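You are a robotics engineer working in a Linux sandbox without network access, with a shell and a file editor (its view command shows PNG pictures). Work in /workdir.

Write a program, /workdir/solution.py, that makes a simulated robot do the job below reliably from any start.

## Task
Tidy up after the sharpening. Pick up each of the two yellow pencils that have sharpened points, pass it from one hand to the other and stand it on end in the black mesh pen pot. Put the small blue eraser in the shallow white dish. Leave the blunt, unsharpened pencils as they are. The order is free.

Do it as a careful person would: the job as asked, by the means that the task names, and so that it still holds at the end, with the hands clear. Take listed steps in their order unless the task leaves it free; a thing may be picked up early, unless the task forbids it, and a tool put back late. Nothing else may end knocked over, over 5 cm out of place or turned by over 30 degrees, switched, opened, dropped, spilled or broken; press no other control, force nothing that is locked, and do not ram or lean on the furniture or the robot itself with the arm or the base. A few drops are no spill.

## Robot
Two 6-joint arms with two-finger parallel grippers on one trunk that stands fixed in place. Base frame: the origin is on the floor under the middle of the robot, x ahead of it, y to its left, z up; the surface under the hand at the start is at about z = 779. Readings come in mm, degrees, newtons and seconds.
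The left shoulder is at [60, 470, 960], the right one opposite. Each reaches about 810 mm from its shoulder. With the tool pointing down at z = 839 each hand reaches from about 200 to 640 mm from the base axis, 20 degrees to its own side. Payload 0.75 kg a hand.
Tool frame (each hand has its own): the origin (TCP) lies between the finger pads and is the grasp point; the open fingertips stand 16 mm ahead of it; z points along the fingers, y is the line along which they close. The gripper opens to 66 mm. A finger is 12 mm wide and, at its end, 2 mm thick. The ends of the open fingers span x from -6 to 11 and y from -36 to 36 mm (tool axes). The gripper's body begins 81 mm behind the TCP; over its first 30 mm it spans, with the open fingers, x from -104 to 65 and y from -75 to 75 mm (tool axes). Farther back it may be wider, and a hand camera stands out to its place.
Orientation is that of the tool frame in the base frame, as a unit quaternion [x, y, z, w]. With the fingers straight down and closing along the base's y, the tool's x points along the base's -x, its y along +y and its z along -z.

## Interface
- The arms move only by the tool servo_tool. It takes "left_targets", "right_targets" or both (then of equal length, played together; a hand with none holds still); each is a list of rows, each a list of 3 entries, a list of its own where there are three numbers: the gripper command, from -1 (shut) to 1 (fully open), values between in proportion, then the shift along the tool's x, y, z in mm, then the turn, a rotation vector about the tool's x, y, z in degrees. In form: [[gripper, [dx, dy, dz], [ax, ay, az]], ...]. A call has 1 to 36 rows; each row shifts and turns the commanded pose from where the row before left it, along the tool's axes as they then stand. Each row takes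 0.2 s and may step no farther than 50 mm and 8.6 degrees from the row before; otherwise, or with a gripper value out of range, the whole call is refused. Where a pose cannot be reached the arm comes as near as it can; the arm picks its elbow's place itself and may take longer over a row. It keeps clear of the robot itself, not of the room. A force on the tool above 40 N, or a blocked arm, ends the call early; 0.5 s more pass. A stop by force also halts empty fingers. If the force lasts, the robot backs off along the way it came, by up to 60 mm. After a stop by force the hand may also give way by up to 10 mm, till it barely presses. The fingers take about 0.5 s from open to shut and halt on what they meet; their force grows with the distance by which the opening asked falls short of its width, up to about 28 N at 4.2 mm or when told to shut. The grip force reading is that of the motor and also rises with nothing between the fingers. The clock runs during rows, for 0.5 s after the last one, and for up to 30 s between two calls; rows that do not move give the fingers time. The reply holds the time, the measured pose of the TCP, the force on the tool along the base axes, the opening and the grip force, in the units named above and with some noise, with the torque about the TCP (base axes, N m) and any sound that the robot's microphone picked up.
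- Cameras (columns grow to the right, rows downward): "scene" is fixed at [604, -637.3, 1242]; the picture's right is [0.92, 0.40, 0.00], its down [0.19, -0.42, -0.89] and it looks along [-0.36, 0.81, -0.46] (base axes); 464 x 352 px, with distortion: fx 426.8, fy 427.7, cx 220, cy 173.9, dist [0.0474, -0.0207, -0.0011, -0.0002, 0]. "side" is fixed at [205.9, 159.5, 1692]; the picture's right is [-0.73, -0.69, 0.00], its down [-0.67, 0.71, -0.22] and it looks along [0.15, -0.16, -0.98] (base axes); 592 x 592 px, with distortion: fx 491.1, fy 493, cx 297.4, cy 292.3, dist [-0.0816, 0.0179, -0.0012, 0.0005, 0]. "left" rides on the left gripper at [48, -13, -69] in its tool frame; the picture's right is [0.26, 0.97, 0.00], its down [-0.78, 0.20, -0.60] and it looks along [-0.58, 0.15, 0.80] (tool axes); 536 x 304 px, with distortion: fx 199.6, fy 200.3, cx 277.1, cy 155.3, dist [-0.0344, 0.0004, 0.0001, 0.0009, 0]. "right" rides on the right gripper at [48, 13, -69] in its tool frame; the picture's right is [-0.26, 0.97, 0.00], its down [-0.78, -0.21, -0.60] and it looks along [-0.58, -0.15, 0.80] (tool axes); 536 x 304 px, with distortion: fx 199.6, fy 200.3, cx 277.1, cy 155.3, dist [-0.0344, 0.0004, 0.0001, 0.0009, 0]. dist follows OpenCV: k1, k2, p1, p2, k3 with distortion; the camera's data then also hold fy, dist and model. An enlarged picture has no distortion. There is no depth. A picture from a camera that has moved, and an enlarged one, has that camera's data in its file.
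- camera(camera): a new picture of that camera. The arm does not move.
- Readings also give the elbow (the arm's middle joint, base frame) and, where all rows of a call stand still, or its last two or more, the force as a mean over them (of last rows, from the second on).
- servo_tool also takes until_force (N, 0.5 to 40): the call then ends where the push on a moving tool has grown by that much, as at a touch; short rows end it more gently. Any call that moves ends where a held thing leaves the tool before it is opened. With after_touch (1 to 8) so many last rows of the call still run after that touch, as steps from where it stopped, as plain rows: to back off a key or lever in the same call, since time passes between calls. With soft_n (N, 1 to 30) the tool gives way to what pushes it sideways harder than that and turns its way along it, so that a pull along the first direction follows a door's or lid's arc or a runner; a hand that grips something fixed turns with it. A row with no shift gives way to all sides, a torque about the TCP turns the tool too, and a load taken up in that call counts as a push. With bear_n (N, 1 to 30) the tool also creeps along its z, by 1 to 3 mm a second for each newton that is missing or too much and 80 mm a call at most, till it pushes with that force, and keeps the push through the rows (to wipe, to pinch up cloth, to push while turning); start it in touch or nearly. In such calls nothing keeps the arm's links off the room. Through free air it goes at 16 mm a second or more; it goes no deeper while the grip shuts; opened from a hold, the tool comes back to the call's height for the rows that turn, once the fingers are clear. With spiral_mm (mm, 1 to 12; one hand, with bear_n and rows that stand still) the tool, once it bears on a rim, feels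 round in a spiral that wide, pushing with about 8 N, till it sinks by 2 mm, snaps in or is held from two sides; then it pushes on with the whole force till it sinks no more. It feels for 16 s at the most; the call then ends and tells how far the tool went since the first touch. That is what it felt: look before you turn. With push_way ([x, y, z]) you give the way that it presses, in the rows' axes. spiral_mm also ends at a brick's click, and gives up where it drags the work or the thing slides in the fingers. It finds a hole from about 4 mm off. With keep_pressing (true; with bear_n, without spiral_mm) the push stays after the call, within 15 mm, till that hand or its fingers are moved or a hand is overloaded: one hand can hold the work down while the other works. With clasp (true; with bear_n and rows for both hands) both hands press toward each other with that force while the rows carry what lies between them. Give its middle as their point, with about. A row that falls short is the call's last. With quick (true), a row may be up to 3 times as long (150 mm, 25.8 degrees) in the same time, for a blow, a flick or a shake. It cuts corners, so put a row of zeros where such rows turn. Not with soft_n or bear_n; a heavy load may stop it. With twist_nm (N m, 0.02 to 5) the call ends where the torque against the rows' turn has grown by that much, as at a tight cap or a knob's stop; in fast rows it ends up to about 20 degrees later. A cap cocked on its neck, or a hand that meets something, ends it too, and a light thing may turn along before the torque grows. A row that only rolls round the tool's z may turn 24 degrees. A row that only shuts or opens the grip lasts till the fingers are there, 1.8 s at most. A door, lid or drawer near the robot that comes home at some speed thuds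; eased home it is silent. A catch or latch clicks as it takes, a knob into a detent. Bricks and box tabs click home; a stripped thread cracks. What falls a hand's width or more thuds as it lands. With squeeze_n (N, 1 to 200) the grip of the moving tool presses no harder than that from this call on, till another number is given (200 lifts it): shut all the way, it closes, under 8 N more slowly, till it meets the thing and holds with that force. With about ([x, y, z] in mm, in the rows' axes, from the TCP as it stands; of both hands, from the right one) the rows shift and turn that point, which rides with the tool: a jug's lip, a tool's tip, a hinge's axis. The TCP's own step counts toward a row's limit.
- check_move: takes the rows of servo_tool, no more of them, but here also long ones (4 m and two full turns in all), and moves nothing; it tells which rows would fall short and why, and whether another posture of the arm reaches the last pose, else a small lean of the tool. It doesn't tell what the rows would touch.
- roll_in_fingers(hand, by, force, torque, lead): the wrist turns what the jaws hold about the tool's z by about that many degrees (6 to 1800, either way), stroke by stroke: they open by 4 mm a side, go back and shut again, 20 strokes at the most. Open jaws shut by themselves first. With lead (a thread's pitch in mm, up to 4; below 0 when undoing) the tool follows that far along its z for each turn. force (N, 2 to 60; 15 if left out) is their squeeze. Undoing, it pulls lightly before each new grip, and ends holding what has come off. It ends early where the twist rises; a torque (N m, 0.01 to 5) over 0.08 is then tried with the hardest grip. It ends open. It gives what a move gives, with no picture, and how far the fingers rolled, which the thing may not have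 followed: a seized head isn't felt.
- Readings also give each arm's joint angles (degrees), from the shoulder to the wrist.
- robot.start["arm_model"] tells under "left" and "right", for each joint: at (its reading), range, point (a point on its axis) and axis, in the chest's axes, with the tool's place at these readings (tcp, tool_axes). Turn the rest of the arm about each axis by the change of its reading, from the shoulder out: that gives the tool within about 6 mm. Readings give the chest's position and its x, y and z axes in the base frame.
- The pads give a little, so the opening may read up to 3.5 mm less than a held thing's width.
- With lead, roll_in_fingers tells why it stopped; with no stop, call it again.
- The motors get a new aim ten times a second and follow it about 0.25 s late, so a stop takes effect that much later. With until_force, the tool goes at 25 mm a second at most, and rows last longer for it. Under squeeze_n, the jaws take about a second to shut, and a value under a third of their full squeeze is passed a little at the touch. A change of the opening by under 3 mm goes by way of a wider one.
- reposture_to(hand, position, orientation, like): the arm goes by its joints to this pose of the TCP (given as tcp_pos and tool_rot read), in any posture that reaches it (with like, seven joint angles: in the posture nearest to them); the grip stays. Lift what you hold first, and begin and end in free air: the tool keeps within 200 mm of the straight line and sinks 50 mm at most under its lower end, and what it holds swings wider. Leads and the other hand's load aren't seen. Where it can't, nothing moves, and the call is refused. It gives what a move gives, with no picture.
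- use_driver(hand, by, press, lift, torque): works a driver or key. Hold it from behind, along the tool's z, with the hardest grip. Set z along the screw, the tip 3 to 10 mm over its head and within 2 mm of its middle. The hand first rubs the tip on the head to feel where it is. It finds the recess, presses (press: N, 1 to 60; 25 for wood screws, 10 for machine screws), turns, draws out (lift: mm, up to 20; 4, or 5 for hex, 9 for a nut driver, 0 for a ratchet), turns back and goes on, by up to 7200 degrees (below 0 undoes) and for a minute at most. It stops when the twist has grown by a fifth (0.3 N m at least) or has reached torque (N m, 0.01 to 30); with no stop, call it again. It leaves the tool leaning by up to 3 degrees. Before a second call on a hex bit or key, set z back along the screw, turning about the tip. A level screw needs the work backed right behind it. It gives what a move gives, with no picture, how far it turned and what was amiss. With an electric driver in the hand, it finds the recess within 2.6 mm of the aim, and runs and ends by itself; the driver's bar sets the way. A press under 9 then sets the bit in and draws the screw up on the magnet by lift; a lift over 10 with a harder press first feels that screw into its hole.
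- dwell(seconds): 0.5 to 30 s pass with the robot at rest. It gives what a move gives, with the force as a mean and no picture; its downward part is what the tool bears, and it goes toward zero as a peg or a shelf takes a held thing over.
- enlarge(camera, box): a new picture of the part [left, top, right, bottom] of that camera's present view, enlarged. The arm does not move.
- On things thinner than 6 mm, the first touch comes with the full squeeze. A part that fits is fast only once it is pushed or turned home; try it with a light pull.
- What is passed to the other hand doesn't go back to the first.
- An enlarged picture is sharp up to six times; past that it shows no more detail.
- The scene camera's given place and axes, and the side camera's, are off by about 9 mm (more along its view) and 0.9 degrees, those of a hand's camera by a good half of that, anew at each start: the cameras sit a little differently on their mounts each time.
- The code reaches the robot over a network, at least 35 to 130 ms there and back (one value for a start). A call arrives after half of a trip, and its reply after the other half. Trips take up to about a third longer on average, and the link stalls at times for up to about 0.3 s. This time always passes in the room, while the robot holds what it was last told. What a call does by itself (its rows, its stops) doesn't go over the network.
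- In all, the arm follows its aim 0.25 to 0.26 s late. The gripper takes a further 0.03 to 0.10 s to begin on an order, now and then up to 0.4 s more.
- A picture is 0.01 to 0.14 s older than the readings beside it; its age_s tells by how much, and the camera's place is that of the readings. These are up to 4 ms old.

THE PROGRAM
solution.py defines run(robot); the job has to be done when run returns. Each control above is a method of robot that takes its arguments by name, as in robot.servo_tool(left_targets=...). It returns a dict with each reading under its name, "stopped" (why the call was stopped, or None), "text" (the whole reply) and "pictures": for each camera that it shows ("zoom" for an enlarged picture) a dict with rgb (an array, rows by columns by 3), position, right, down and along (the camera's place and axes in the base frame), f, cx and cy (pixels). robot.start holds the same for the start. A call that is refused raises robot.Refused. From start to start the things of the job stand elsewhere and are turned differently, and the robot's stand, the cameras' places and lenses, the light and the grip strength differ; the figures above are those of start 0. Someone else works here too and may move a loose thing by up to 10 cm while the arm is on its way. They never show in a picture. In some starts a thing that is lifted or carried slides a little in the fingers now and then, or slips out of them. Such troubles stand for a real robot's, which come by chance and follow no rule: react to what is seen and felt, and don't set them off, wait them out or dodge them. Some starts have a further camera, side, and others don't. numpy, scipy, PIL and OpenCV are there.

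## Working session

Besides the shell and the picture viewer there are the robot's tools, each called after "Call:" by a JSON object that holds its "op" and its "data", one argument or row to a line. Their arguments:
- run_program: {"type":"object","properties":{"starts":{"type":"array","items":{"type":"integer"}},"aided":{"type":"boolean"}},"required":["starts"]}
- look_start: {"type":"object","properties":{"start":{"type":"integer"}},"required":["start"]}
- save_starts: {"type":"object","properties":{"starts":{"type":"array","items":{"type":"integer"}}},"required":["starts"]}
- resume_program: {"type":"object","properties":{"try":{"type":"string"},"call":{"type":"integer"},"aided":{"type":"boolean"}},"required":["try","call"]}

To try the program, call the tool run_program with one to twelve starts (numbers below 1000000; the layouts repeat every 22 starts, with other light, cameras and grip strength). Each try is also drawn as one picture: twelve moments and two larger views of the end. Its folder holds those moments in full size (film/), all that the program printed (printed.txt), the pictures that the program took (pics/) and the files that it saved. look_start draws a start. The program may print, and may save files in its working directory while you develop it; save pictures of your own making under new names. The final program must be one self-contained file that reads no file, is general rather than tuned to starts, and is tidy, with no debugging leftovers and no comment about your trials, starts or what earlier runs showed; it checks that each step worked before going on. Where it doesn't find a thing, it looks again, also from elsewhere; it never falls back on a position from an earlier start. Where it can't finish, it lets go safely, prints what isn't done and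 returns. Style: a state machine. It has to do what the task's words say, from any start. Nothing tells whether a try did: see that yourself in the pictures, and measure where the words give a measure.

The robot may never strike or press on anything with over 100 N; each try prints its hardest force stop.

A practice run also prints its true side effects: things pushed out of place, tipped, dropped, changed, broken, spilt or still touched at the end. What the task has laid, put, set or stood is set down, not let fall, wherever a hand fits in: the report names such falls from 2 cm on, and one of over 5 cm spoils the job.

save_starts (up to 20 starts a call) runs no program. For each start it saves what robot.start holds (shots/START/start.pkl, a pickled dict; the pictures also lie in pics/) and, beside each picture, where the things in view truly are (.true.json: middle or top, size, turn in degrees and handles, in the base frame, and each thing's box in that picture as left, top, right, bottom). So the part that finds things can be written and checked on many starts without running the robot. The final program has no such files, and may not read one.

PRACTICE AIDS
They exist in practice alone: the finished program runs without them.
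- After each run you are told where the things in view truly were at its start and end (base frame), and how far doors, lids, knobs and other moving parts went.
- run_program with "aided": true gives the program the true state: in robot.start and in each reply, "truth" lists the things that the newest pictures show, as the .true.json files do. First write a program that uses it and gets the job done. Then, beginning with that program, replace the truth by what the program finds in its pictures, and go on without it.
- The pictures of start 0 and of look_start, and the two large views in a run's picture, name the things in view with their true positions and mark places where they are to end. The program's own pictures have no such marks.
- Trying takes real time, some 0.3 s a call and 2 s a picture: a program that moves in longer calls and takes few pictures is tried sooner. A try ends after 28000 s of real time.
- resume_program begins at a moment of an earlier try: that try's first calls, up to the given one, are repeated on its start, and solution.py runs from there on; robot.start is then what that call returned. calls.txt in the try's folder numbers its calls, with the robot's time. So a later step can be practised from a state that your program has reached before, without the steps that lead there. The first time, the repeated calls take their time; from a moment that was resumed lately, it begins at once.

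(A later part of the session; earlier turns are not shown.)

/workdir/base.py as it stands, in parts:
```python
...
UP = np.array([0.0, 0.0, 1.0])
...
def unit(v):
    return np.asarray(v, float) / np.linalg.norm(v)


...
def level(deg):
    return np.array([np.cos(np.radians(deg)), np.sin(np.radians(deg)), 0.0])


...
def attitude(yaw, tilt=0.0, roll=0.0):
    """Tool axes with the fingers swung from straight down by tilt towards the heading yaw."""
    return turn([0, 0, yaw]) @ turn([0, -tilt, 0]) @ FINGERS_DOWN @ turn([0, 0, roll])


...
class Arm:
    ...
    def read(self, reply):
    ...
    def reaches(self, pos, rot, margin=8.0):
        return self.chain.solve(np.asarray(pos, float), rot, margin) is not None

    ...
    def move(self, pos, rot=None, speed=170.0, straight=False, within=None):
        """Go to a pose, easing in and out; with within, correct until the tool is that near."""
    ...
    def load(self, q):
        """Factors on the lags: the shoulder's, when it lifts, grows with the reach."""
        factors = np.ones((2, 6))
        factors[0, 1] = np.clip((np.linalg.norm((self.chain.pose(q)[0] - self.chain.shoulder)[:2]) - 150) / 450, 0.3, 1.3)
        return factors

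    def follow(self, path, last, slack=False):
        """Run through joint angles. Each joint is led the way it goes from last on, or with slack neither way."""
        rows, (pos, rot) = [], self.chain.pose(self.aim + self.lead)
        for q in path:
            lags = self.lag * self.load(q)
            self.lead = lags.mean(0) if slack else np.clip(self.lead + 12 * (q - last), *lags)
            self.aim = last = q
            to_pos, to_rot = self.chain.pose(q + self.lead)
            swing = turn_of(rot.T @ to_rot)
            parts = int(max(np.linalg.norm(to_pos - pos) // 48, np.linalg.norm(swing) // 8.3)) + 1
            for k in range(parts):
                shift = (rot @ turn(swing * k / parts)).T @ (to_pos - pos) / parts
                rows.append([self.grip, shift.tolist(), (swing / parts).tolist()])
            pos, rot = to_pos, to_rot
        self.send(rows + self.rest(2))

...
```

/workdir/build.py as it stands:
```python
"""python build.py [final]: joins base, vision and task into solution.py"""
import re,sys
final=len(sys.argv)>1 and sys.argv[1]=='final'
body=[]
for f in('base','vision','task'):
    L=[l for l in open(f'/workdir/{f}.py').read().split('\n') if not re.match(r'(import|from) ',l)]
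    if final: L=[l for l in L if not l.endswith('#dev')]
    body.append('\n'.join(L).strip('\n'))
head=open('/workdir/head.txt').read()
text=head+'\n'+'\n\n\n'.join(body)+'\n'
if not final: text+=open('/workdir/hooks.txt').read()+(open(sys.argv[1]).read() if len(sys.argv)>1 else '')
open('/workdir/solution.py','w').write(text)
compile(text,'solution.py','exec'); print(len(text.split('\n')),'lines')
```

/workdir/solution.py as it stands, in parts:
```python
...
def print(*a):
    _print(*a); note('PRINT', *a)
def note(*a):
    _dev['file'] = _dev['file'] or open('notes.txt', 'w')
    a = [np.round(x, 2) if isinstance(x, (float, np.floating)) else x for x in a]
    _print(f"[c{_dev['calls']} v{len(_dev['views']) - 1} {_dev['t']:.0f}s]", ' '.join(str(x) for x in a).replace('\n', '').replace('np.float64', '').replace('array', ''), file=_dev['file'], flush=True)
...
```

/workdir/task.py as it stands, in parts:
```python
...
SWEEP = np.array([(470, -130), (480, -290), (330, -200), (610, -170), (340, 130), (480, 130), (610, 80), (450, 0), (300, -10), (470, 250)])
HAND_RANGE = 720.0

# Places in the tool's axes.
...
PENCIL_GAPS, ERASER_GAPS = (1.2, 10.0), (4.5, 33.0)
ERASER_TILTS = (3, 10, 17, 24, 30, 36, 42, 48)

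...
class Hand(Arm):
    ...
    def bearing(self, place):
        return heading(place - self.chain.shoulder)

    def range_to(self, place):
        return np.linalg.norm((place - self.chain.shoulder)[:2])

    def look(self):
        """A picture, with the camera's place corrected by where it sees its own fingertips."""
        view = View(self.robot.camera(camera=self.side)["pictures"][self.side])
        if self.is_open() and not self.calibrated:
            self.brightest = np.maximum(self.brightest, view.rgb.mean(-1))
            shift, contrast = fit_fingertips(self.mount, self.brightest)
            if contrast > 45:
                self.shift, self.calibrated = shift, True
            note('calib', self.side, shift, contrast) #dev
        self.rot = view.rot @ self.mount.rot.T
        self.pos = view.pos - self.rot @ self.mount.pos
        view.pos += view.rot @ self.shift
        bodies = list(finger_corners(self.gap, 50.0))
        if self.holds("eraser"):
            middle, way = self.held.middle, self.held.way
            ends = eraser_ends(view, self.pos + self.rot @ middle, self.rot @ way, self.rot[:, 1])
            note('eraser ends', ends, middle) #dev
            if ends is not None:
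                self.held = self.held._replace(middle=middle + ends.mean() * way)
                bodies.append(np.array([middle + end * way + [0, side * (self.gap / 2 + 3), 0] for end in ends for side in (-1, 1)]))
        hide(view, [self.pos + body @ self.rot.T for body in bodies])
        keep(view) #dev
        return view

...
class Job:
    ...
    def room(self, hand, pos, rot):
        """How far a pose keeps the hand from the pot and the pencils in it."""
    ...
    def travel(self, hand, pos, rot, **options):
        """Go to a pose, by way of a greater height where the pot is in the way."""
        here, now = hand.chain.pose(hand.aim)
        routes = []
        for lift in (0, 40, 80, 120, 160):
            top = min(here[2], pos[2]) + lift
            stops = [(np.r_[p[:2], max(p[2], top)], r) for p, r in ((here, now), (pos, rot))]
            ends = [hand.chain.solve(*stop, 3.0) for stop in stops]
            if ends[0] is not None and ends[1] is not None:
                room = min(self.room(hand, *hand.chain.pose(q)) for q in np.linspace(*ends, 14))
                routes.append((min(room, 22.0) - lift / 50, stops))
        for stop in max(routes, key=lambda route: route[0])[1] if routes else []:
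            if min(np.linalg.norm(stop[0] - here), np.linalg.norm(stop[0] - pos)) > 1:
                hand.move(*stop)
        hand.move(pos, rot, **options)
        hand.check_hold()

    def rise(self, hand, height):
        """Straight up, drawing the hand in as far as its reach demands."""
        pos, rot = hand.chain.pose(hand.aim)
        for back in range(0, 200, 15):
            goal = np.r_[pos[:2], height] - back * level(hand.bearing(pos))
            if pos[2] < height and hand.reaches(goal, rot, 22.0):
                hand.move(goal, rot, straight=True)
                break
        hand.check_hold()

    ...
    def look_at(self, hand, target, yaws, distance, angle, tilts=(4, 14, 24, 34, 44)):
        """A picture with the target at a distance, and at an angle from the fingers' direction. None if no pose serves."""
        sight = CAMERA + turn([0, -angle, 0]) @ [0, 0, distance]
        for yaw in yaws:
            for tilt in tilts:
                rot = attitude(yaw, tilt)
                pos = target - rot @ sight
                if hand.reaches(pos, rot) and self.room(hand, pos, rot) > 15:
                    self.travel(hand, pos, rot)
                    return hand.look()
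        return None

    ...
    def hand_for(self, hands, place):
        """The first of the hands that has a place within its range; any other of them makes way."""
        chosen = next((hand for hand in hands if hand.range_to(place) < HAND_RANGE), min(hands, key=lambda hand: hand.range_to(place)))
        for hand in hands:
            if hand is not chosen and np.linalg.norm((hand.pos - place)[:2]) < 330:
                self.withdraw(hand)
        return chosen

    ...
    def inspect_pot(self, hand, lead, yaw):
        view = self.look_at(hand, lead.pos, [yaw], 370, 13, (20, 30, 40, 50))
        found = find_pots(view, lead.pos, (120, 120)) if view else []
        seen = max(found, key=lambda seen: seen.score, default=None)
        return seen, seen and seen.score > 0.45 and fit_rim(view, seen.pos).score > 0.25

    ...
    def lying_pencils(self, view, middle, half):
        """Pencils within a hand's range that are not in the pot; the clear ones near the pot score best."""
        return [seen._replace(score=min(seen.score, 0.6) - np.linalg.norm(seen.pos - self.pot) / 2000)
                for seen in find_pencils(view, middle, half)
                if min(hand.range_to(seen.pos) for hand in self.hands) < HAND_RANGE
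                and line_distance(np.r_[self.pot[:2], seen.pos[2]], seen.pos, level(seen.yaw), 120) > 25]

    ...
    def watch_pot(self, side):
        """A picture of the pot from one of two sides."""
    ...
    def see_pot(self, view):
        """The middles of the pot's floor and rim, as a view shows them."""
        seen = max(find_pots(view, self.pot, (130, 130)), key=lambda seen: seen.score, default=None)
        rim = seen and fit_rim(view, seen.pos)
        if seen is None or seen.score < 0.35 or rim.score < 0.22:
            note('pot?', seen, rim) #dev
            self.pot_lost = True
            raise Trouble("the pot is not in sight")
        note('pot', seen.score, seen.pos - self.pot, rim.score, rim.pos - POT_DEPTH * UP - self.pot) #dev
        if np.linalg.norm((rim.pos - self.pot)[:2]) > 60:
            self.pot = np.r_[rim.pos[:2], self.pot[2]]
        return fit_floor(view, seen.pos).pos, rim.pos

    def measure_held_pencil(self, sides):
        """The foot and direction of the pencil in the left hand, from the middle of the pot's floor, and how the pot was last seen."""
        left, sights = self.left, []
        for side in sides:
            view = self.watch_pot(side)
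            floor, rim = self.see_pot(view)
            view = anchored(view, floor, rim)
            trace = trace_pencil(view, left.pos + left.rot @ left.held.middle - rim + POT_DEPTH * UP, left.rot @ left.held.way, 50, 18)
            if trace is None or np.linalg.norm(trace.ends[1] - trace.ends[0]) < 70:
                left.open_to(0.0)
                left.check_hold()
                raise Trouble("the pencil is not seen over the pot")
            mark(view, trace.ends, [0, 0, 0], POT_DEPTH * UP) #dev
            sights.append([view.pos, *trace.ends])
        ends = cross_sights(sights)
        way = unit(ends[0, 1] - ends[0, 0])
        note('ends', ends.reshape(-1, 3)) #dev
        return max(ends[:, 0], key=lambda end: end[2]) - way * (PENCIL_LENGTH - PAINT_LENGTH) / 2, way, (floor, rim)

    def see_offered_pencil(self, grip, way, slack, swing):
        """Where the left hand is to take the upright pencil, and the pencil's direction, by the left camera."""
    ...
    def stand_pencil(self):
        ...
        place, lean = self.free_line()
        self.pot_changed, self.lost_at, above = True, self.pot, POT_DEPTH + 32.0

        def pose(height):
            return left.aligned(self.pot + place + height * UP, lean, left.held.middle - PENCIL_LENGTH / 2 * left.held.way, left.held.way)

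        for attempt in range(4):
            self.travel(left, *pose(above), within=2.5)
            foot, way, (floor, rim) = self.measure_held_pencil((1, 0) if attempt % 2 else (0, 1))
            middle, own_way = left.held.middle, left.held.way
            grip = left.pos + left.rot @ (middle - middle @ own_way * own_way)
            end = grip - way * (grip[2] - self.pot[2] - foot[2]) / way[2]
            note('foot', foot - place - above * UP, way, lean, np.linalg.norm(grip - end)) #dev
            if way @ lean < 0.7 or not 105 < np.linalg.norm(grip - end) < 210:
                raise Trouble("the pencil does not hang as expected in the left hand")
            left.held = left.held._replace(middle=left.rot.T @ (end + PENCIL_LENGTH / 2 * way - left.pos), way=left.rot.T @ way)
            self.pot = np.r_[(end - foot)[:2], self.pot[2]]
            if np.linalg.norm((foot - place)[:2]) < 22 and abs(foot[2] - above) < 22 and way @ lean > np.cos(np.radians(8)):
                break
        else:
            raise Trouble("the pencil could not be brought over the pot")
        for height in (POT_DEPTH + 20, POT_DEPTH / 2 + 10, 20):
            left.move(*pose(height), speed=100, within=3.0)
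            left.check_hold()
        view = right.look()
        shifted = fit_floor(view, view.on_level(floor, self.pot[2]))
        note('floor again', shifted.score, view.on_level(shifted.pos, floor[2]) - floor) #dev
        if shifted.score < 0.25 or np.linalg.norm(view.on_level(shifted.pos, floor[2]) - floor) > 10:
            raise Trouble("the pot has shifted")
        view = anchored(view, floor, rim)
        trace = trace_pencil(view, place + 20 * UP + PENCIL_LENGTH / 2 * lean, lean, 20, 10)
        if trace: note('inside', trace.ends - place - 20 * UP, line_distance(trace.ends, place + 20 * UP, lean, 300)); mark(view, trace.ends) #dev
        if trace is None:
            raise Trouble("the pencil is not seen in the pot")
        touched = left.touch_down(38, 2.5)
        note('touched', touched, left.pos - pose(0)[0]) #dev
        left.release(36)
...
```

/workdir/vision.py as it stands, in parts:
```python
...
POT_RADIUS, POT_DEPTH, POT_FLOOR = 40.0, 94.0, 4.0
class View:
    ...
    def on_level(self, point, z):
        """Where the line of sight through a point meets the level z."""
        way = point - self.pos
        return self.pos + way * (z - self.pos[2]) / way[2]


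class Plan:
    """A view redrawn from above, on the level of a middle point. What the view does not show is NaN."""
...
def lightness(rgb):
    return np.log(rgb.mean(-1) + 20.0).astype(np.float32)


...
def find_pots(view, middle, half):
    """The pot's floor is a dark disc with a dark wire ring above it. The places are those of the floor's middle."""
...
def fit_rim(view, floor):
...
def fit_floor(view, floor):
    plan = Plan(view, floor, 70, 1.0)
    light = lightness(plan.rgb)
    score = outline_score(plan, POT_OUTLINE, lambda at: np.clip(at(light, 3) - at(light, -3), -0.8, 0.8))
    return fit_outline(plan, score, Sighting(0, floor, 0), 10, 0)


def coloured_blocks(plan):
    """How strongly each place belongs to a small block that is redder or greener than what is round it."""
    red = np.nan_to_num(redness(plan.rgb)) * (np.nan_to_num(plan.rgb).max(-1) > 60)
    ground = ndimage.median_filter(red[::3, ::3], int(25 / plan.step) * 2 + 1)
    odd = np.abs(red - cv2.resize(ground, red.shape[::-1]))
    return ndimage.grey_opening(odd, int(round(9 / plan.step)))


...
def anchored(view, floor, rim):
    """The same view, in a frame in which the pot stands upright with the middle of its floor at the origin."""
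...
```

View /workdir/v/a.png

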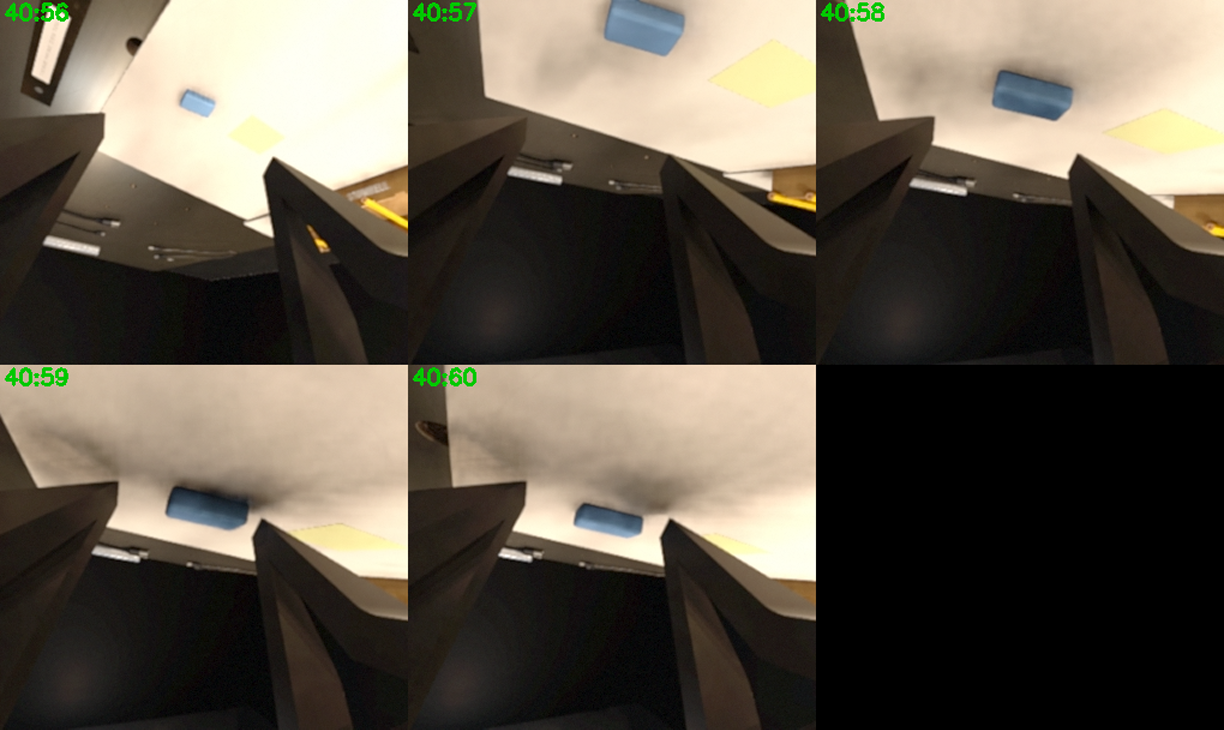

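```bash
cd /workdir; python - <<'E'
t=open('task.py').read()
def rep(a,b):
    global t
    assert t.count(a)==1,(t.count(a),a); t=t.replace(a,b)
rep("HAND_RANGE = 720.0\n","EASY_RANGE, FULL_RANGE = 670.0, 720.0\n")
rep("if hand.range_to(place) < HAND_RANGE)","if hand.range_to(place) < EASY_RANGE)")
rep("for hand in self.hands) < HAND_RANGE","for hand in self.hands) < FULL_RANGE")
rep("ERASER_TILTS = (3, 10, 17, 24, 30, 36, 42, 48)","ERASER_TILTS = (3, 10, 17, 24, 30, 36, 41)")
rep('''    def look(self):
''','''    def drawn_in(self, place, rot):
        """A place at the same height, as much nearer to the shoulder as it takes to keep the elbow well bent."""
        places = (place - back * level(self.bearing(place)) for back in range(0, 200, 10))
        return next((nearer for nearer in places if self.reaches(nearer, rot, 28.0)), place)

    def look(self):
''')
rep("stops = [(np.r_[p[:2], max(p[2], top)], r) for p, r in ((here, now), (pos, rot))]",
    "stops = [(hand.drawn_in(np.r_[p[:2], top], r) if top > p[2] else p, r) for p, r in ((here, now), (pos, rot))]")
rep('''        for back in range(0, 200, 15):
            goal = np.r_[pos[:2], height] - back * level(hand.bearing(pos))
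            if pos[2] < height and hand.reaches(goal, rot, 22.0):
                hand.move(goal, rot, straight=True)
                break
''','''        goal = hand.drawn_in(np.r_[pos[:2], height], rot)
        if pos[2] < height and hand.reaches(goal, rot):
            hand.move(goal, rot, straight=True)
''')
rep('''        for yaw in yaws:
            for tilt in tilts:
                rot = attitude(yaw, tilt)
                pos = target - rot @ sight
                if hand.reaches(pos, rot) and self.room(hand, pos, rot) > 15:
                    self.travel(hand, pos, rot)
                    return hand.look()
''','''        for margin, yaw, tilt in itertools.product((30.0, 18.0, 8.0), yaws, tilts):
            rot = attitude(yaw, tilt)
            pos = target - rot @ sight
            if hand.reaches(pos, rot, margin) and self.room(hand, pos, rot) > 15:
                self.travel(hand, pos, rot)
                return hand.look()
''')
rep("fit_rim(view, seen.pos).score > 0.25","fit_rim(view, seen.pos).score > 0.18")
rep("rim.score < 0.22:","rim.score < 0.16:")
rep('''            view = self.watch_pot(side)
            floor, rim = self.see_pot(view)
            view = anchored(view, floor, rim)
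''','''            picture = self.watch_pot(side)
            floor, rim = self.see_pot(picture)
            view = anchored(picture, floor, rim)
''')
rep("way, (floor, rim)\n\n","way, (picture, floor, rim)\n\n")
rep("foot, way, (floor, rim) = self.measure","foot, way, (before, floor, rim) = self.measure")
rep('''        shifted = fit_floor(view, view.on_level(floor, self.pot[2]))
        note('floor again', shifted.score, view.on_level(shifted.pos, floor[2]) - floor) #dev
        if shifted.score < 0.25 or np.linalg.norm(view.on_level(shifted.pos, floor[2]) - floor) > 10:
''','''        note('floor again', likeness(before, view, floor, POT_RADIUS + 20)) #dev
        if likeness(before, view, floor, POT_RADIUS + 20) < 0.75:
''')
open('task.py','w').write(t)
t=open('vision.py').read()
rep('''def coloured_blocks(plan):''','''def likeness(one, other, middle, half):
    """How alike two views show a level patch, from -1 to 1."""
    patches = [np.nan_to_num(lightness(Plan(view, middle, half, 2.0).rgb)).ravel() for view in (one, other)]
    return np.corrcoef(*patches)[0, 1]


def coloured_blocks(plan):''')
open('vision.py','w').write(t)
t=open('base.py').read()
rep("self.lead = lags.mean(0) if slack else","self.lead = [0.35, 0.65] @ lags if slack else")
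rep("or with slack neither way.","or with slack hardly at all.")
open('base.py','w').write(t)
E
python build.py; cat sv.py | head -20
cat > t24.py <<'E'
import sys,glob,re,copy,numpy as np
from sv import load
import solution as S; from solution import *
S.note=lambda *a:None
out=[];pots=[]
for run in sorted(f for a in sys.argv[1:] for f in glob.glob(f'runs/{a}*')):
    V,_=load(run[5:]); txt=open(run+'/notes.txt').read()
    for m in re.finditer(r'\[c(\d+) v(\d+) .*\] floor again',txt):
        k=int(m[2]); a,b=V[k-1],V[k]
        g=a.on_level(a.pos+a.rot@[0,-0.22,1],764.)
        seen=max(find_pots(a,g,(200,200)),key=lambda s:s.score); floor=fit_floor(a,seen.pos).pos
        row=[likeness(a,b,floor,60)]
        for d in (5,10,15,25):
            v=[]
            for w in (b.rot[:,0],np.cross(b.rot[:,0],UP)):
                c=copy.copy(b); c.pos=b.pos+d*unit(w*[1,1,0]); v.append(likeness(a,c,floor,60))
            row+=v
        out.append(row)
print(np.percentile(out,[0,5,50,95,100],0))
E
python t24.py 015 012
```

```text
1489 lines
"""python sv.py RUN "[views]" cols scale: montage of the kept views"""
import sys; from dev import *; from vision import View
def load(run):
    D=pickle.load(open(glob.glob(f'/workdir/runs/{run}*/dev.pkl')[0] if not run[-1].isdigit() or '_' not in run else f'/workdir/runs/{run}/dev.pkl','rb')); out=[]
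    for d in D['views']:
        v=View.__new__(View); v.__dict__.update(d); v.raw=cv2.imdecode(d['rgb'],1); v.rgb=v.raw.astype(np.float32)
        v.rgb[np.unpackbits(d['mask'])[:v.raw[...,0].size].reshape(v.raw.shape[:2])>0]=np.nan; out.append(v)
    return out,D['log']
if __name__=='__main__':
    V,_=load(sys.argv[1]); ims=[]
    for k in eval(sys.argv[2]):
        if k>=len(V): continue
        v=V[k]; im=bgr(v.raw)
        for p in v.marks: cv2.circle(im,tuple(np.round(np.clip(p,-999,1999)).astype(int).tolist()),3,(255,0,255),1)
        f=min(536/im.shape[1],304/im.shape[0]); im=cv2.resize(im,None,fx=f,fy=f,interpolation=cv2.INTER_AREA) if f<.99 else im[:250,110:450]
        im=np.ascontiguousarray(im); cv2.putText(im,str(k),(3,16),0,0.6,(0,200,0),2); ims.append(im)
    cv2.imwrite('/workdir/v/a.png',mont(ims,int(sys.argv[3]) if len(sys.argv)>3 else 4,float(sys.argv[4]) if len(sys.argv)>4 else 1)); print(len(V))
[[ 0.88  0.78  0.54  0.59  0.32  0.41  0.18  0.11 -0.  ]
 [ 0.89  0.79  0.56  0.6   0.34  0.44  0.21  0.14  0.03]
 [ 0.98  0.82  0.78  0.65  0.65  0.51  0.55  0.25  0.43]
 [ 0.99  0.9   0.9   0.77  0.8   0.64  0.72  0.42  0.59]
 [ 0.99  0.97  0.95  0.95  0.88  0.93  0.79  0.9   0.61]]
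```

```bash
cd /workdir; python - <<'E'
t=open('vision.py').read()
a='''    patches = [np.nan_to_num(lightness(Plan(view, middle, half, 2.0).rgb)).ravel() for view in (one, other)]
    return np.corrcoef(*patches)[0, 1]
'''
b='''    patches = np.array([lightness(Plan(view, middle, half, 2.0).rgb).ravel() for view in (one, other)])
    return np.corrcoef(patches[:, np.isfinite(patches).all(0)])[0, 1]
'''
assert a in t; open('vision.py','w').write(t.replace(a,b))
E
python build.py; python t24.py 015 012
cat > t25.py <<'E'
import sys,glob,re,json,numpy as np
from sv import load
import solution as S; from solution import *
S.note=lambda *a:None
T=[];F=[]
for run in sorted(f for a in sys.argv[1:] for f in glob.glob(f'runs/{a}*')):
    V,_=load(run[5:]); s=int(run.split('start')[1])%22
    pot=np.array([t for f in glob.glob(f'shots/{s}/pics/*.true.json') for t in json.load(open(f))['things'] if t['name']=='pen pot' and 'centre' in t][0]['centre']); pot[2]=764
    for k,v in enumerate(V):
        if v.size[0]!=536 or v.pos[2]<930 or k%2: continue
        g=v.on_level(v.pos+v.rot@[0,-0.22,1],764.)
        if np.linalg.norm(g-v.pos)>550: continue
        for seen in find_pots(v,g,(150,150)):
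            r=fit_rim(v,seen.pos).score
            (T if np.linalg.norm(seen.pos-pot)<75 else F).append((round(float(seen.score),2),round(r,2),run[5:],k,seen.pos[:2].round().tolist()))
print(len(T),len(F)); print(*sorted(F)[::-1][:14],sep='\n')
E
time python t25.py 015
```

```text
1489 lines
[[0.95 0.78 0.71 0.59 0.58 0.41 0.45 0.11 0.31]
 [0.96 0.8  0.74 0.6  0.6  0.44 0.51 0.14 0.41]
 [0.98 0.82 0.8  0.64 0.66 0.48 0.58 0.22 0.53]
 [0.99 0.88 0.9  0.74 0.8  0.6  0.72 0.35 0.61]
 [0.99 0.89 0.95 0.76 0.88 0.63 0.79 0.4  0.61]]
122 292Traceback (most recent call last):
  File "/workdir/t25.py", line 16, in <module>
    print(len(T),len(F)); print(*sorted(F)[::-1][:14],sep='\n')
                          ~~~~~^^^^^^^^^^^^^^^^^^^^^^^^^^^^^^^^
TypeError: print() got an unexpected keyword argument 'sep'

real	0m38.089s
user	0m36.675s
sys	0m1.387s
```

```bash
cd /workdir; sed -i "s/^print(len(T),len(F)); .*/[sys.stdout.write(str(f)+'\\\\n') for f in sorted(F)[::-1][:16]]/" t25.py; time python t25.py 015
```

```text
(0.44, 0.24, '015_start41', 24, [560.0, 170.0])
(0.25, 0.1, '015_start38', 8, [362.0, -175.0])
(0.24, 0.08, '015_start36', 48, [382.0, 284.0])
(0.24, 0.06, '015_start36', 50, [428.0, 238.0])
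(0.24, 0.05, '015_start38', 44, [811.0, 55.0])
(0.23, 0.1, '015_start38', 26, [695.0, 282.0])
(0.23, 0.09, '015_start42', 60, [307.0, 283.0])
(0.23, 0.06, '015_start36', 50, [458.0, 364.0])
(0.23, 0.05, '015_start32', 2, [369.0, -11.0])
(0.22, 0.08, '015_start38', 44, [703.0, 283.0])
(0.22, 0.03, '015_start40', 48, [754.0, 56.0])
(0.22, 0.02, '015_start40', 50, [760.0, 46.0])
(0.22, 0.02, '015_start33', 42, [838.0, 101.0])
(0.21, 0.11, '015_start43', 48, [343.0, -181.0])
(0.21, 0.11, '015_start43', 8, [354.0, -164.0])
(0.21, 0.07, '015_start22', 24, [586.0, 433.0])
real	0m37.132s
user	0m35.506s
sys	0m1.723s
```

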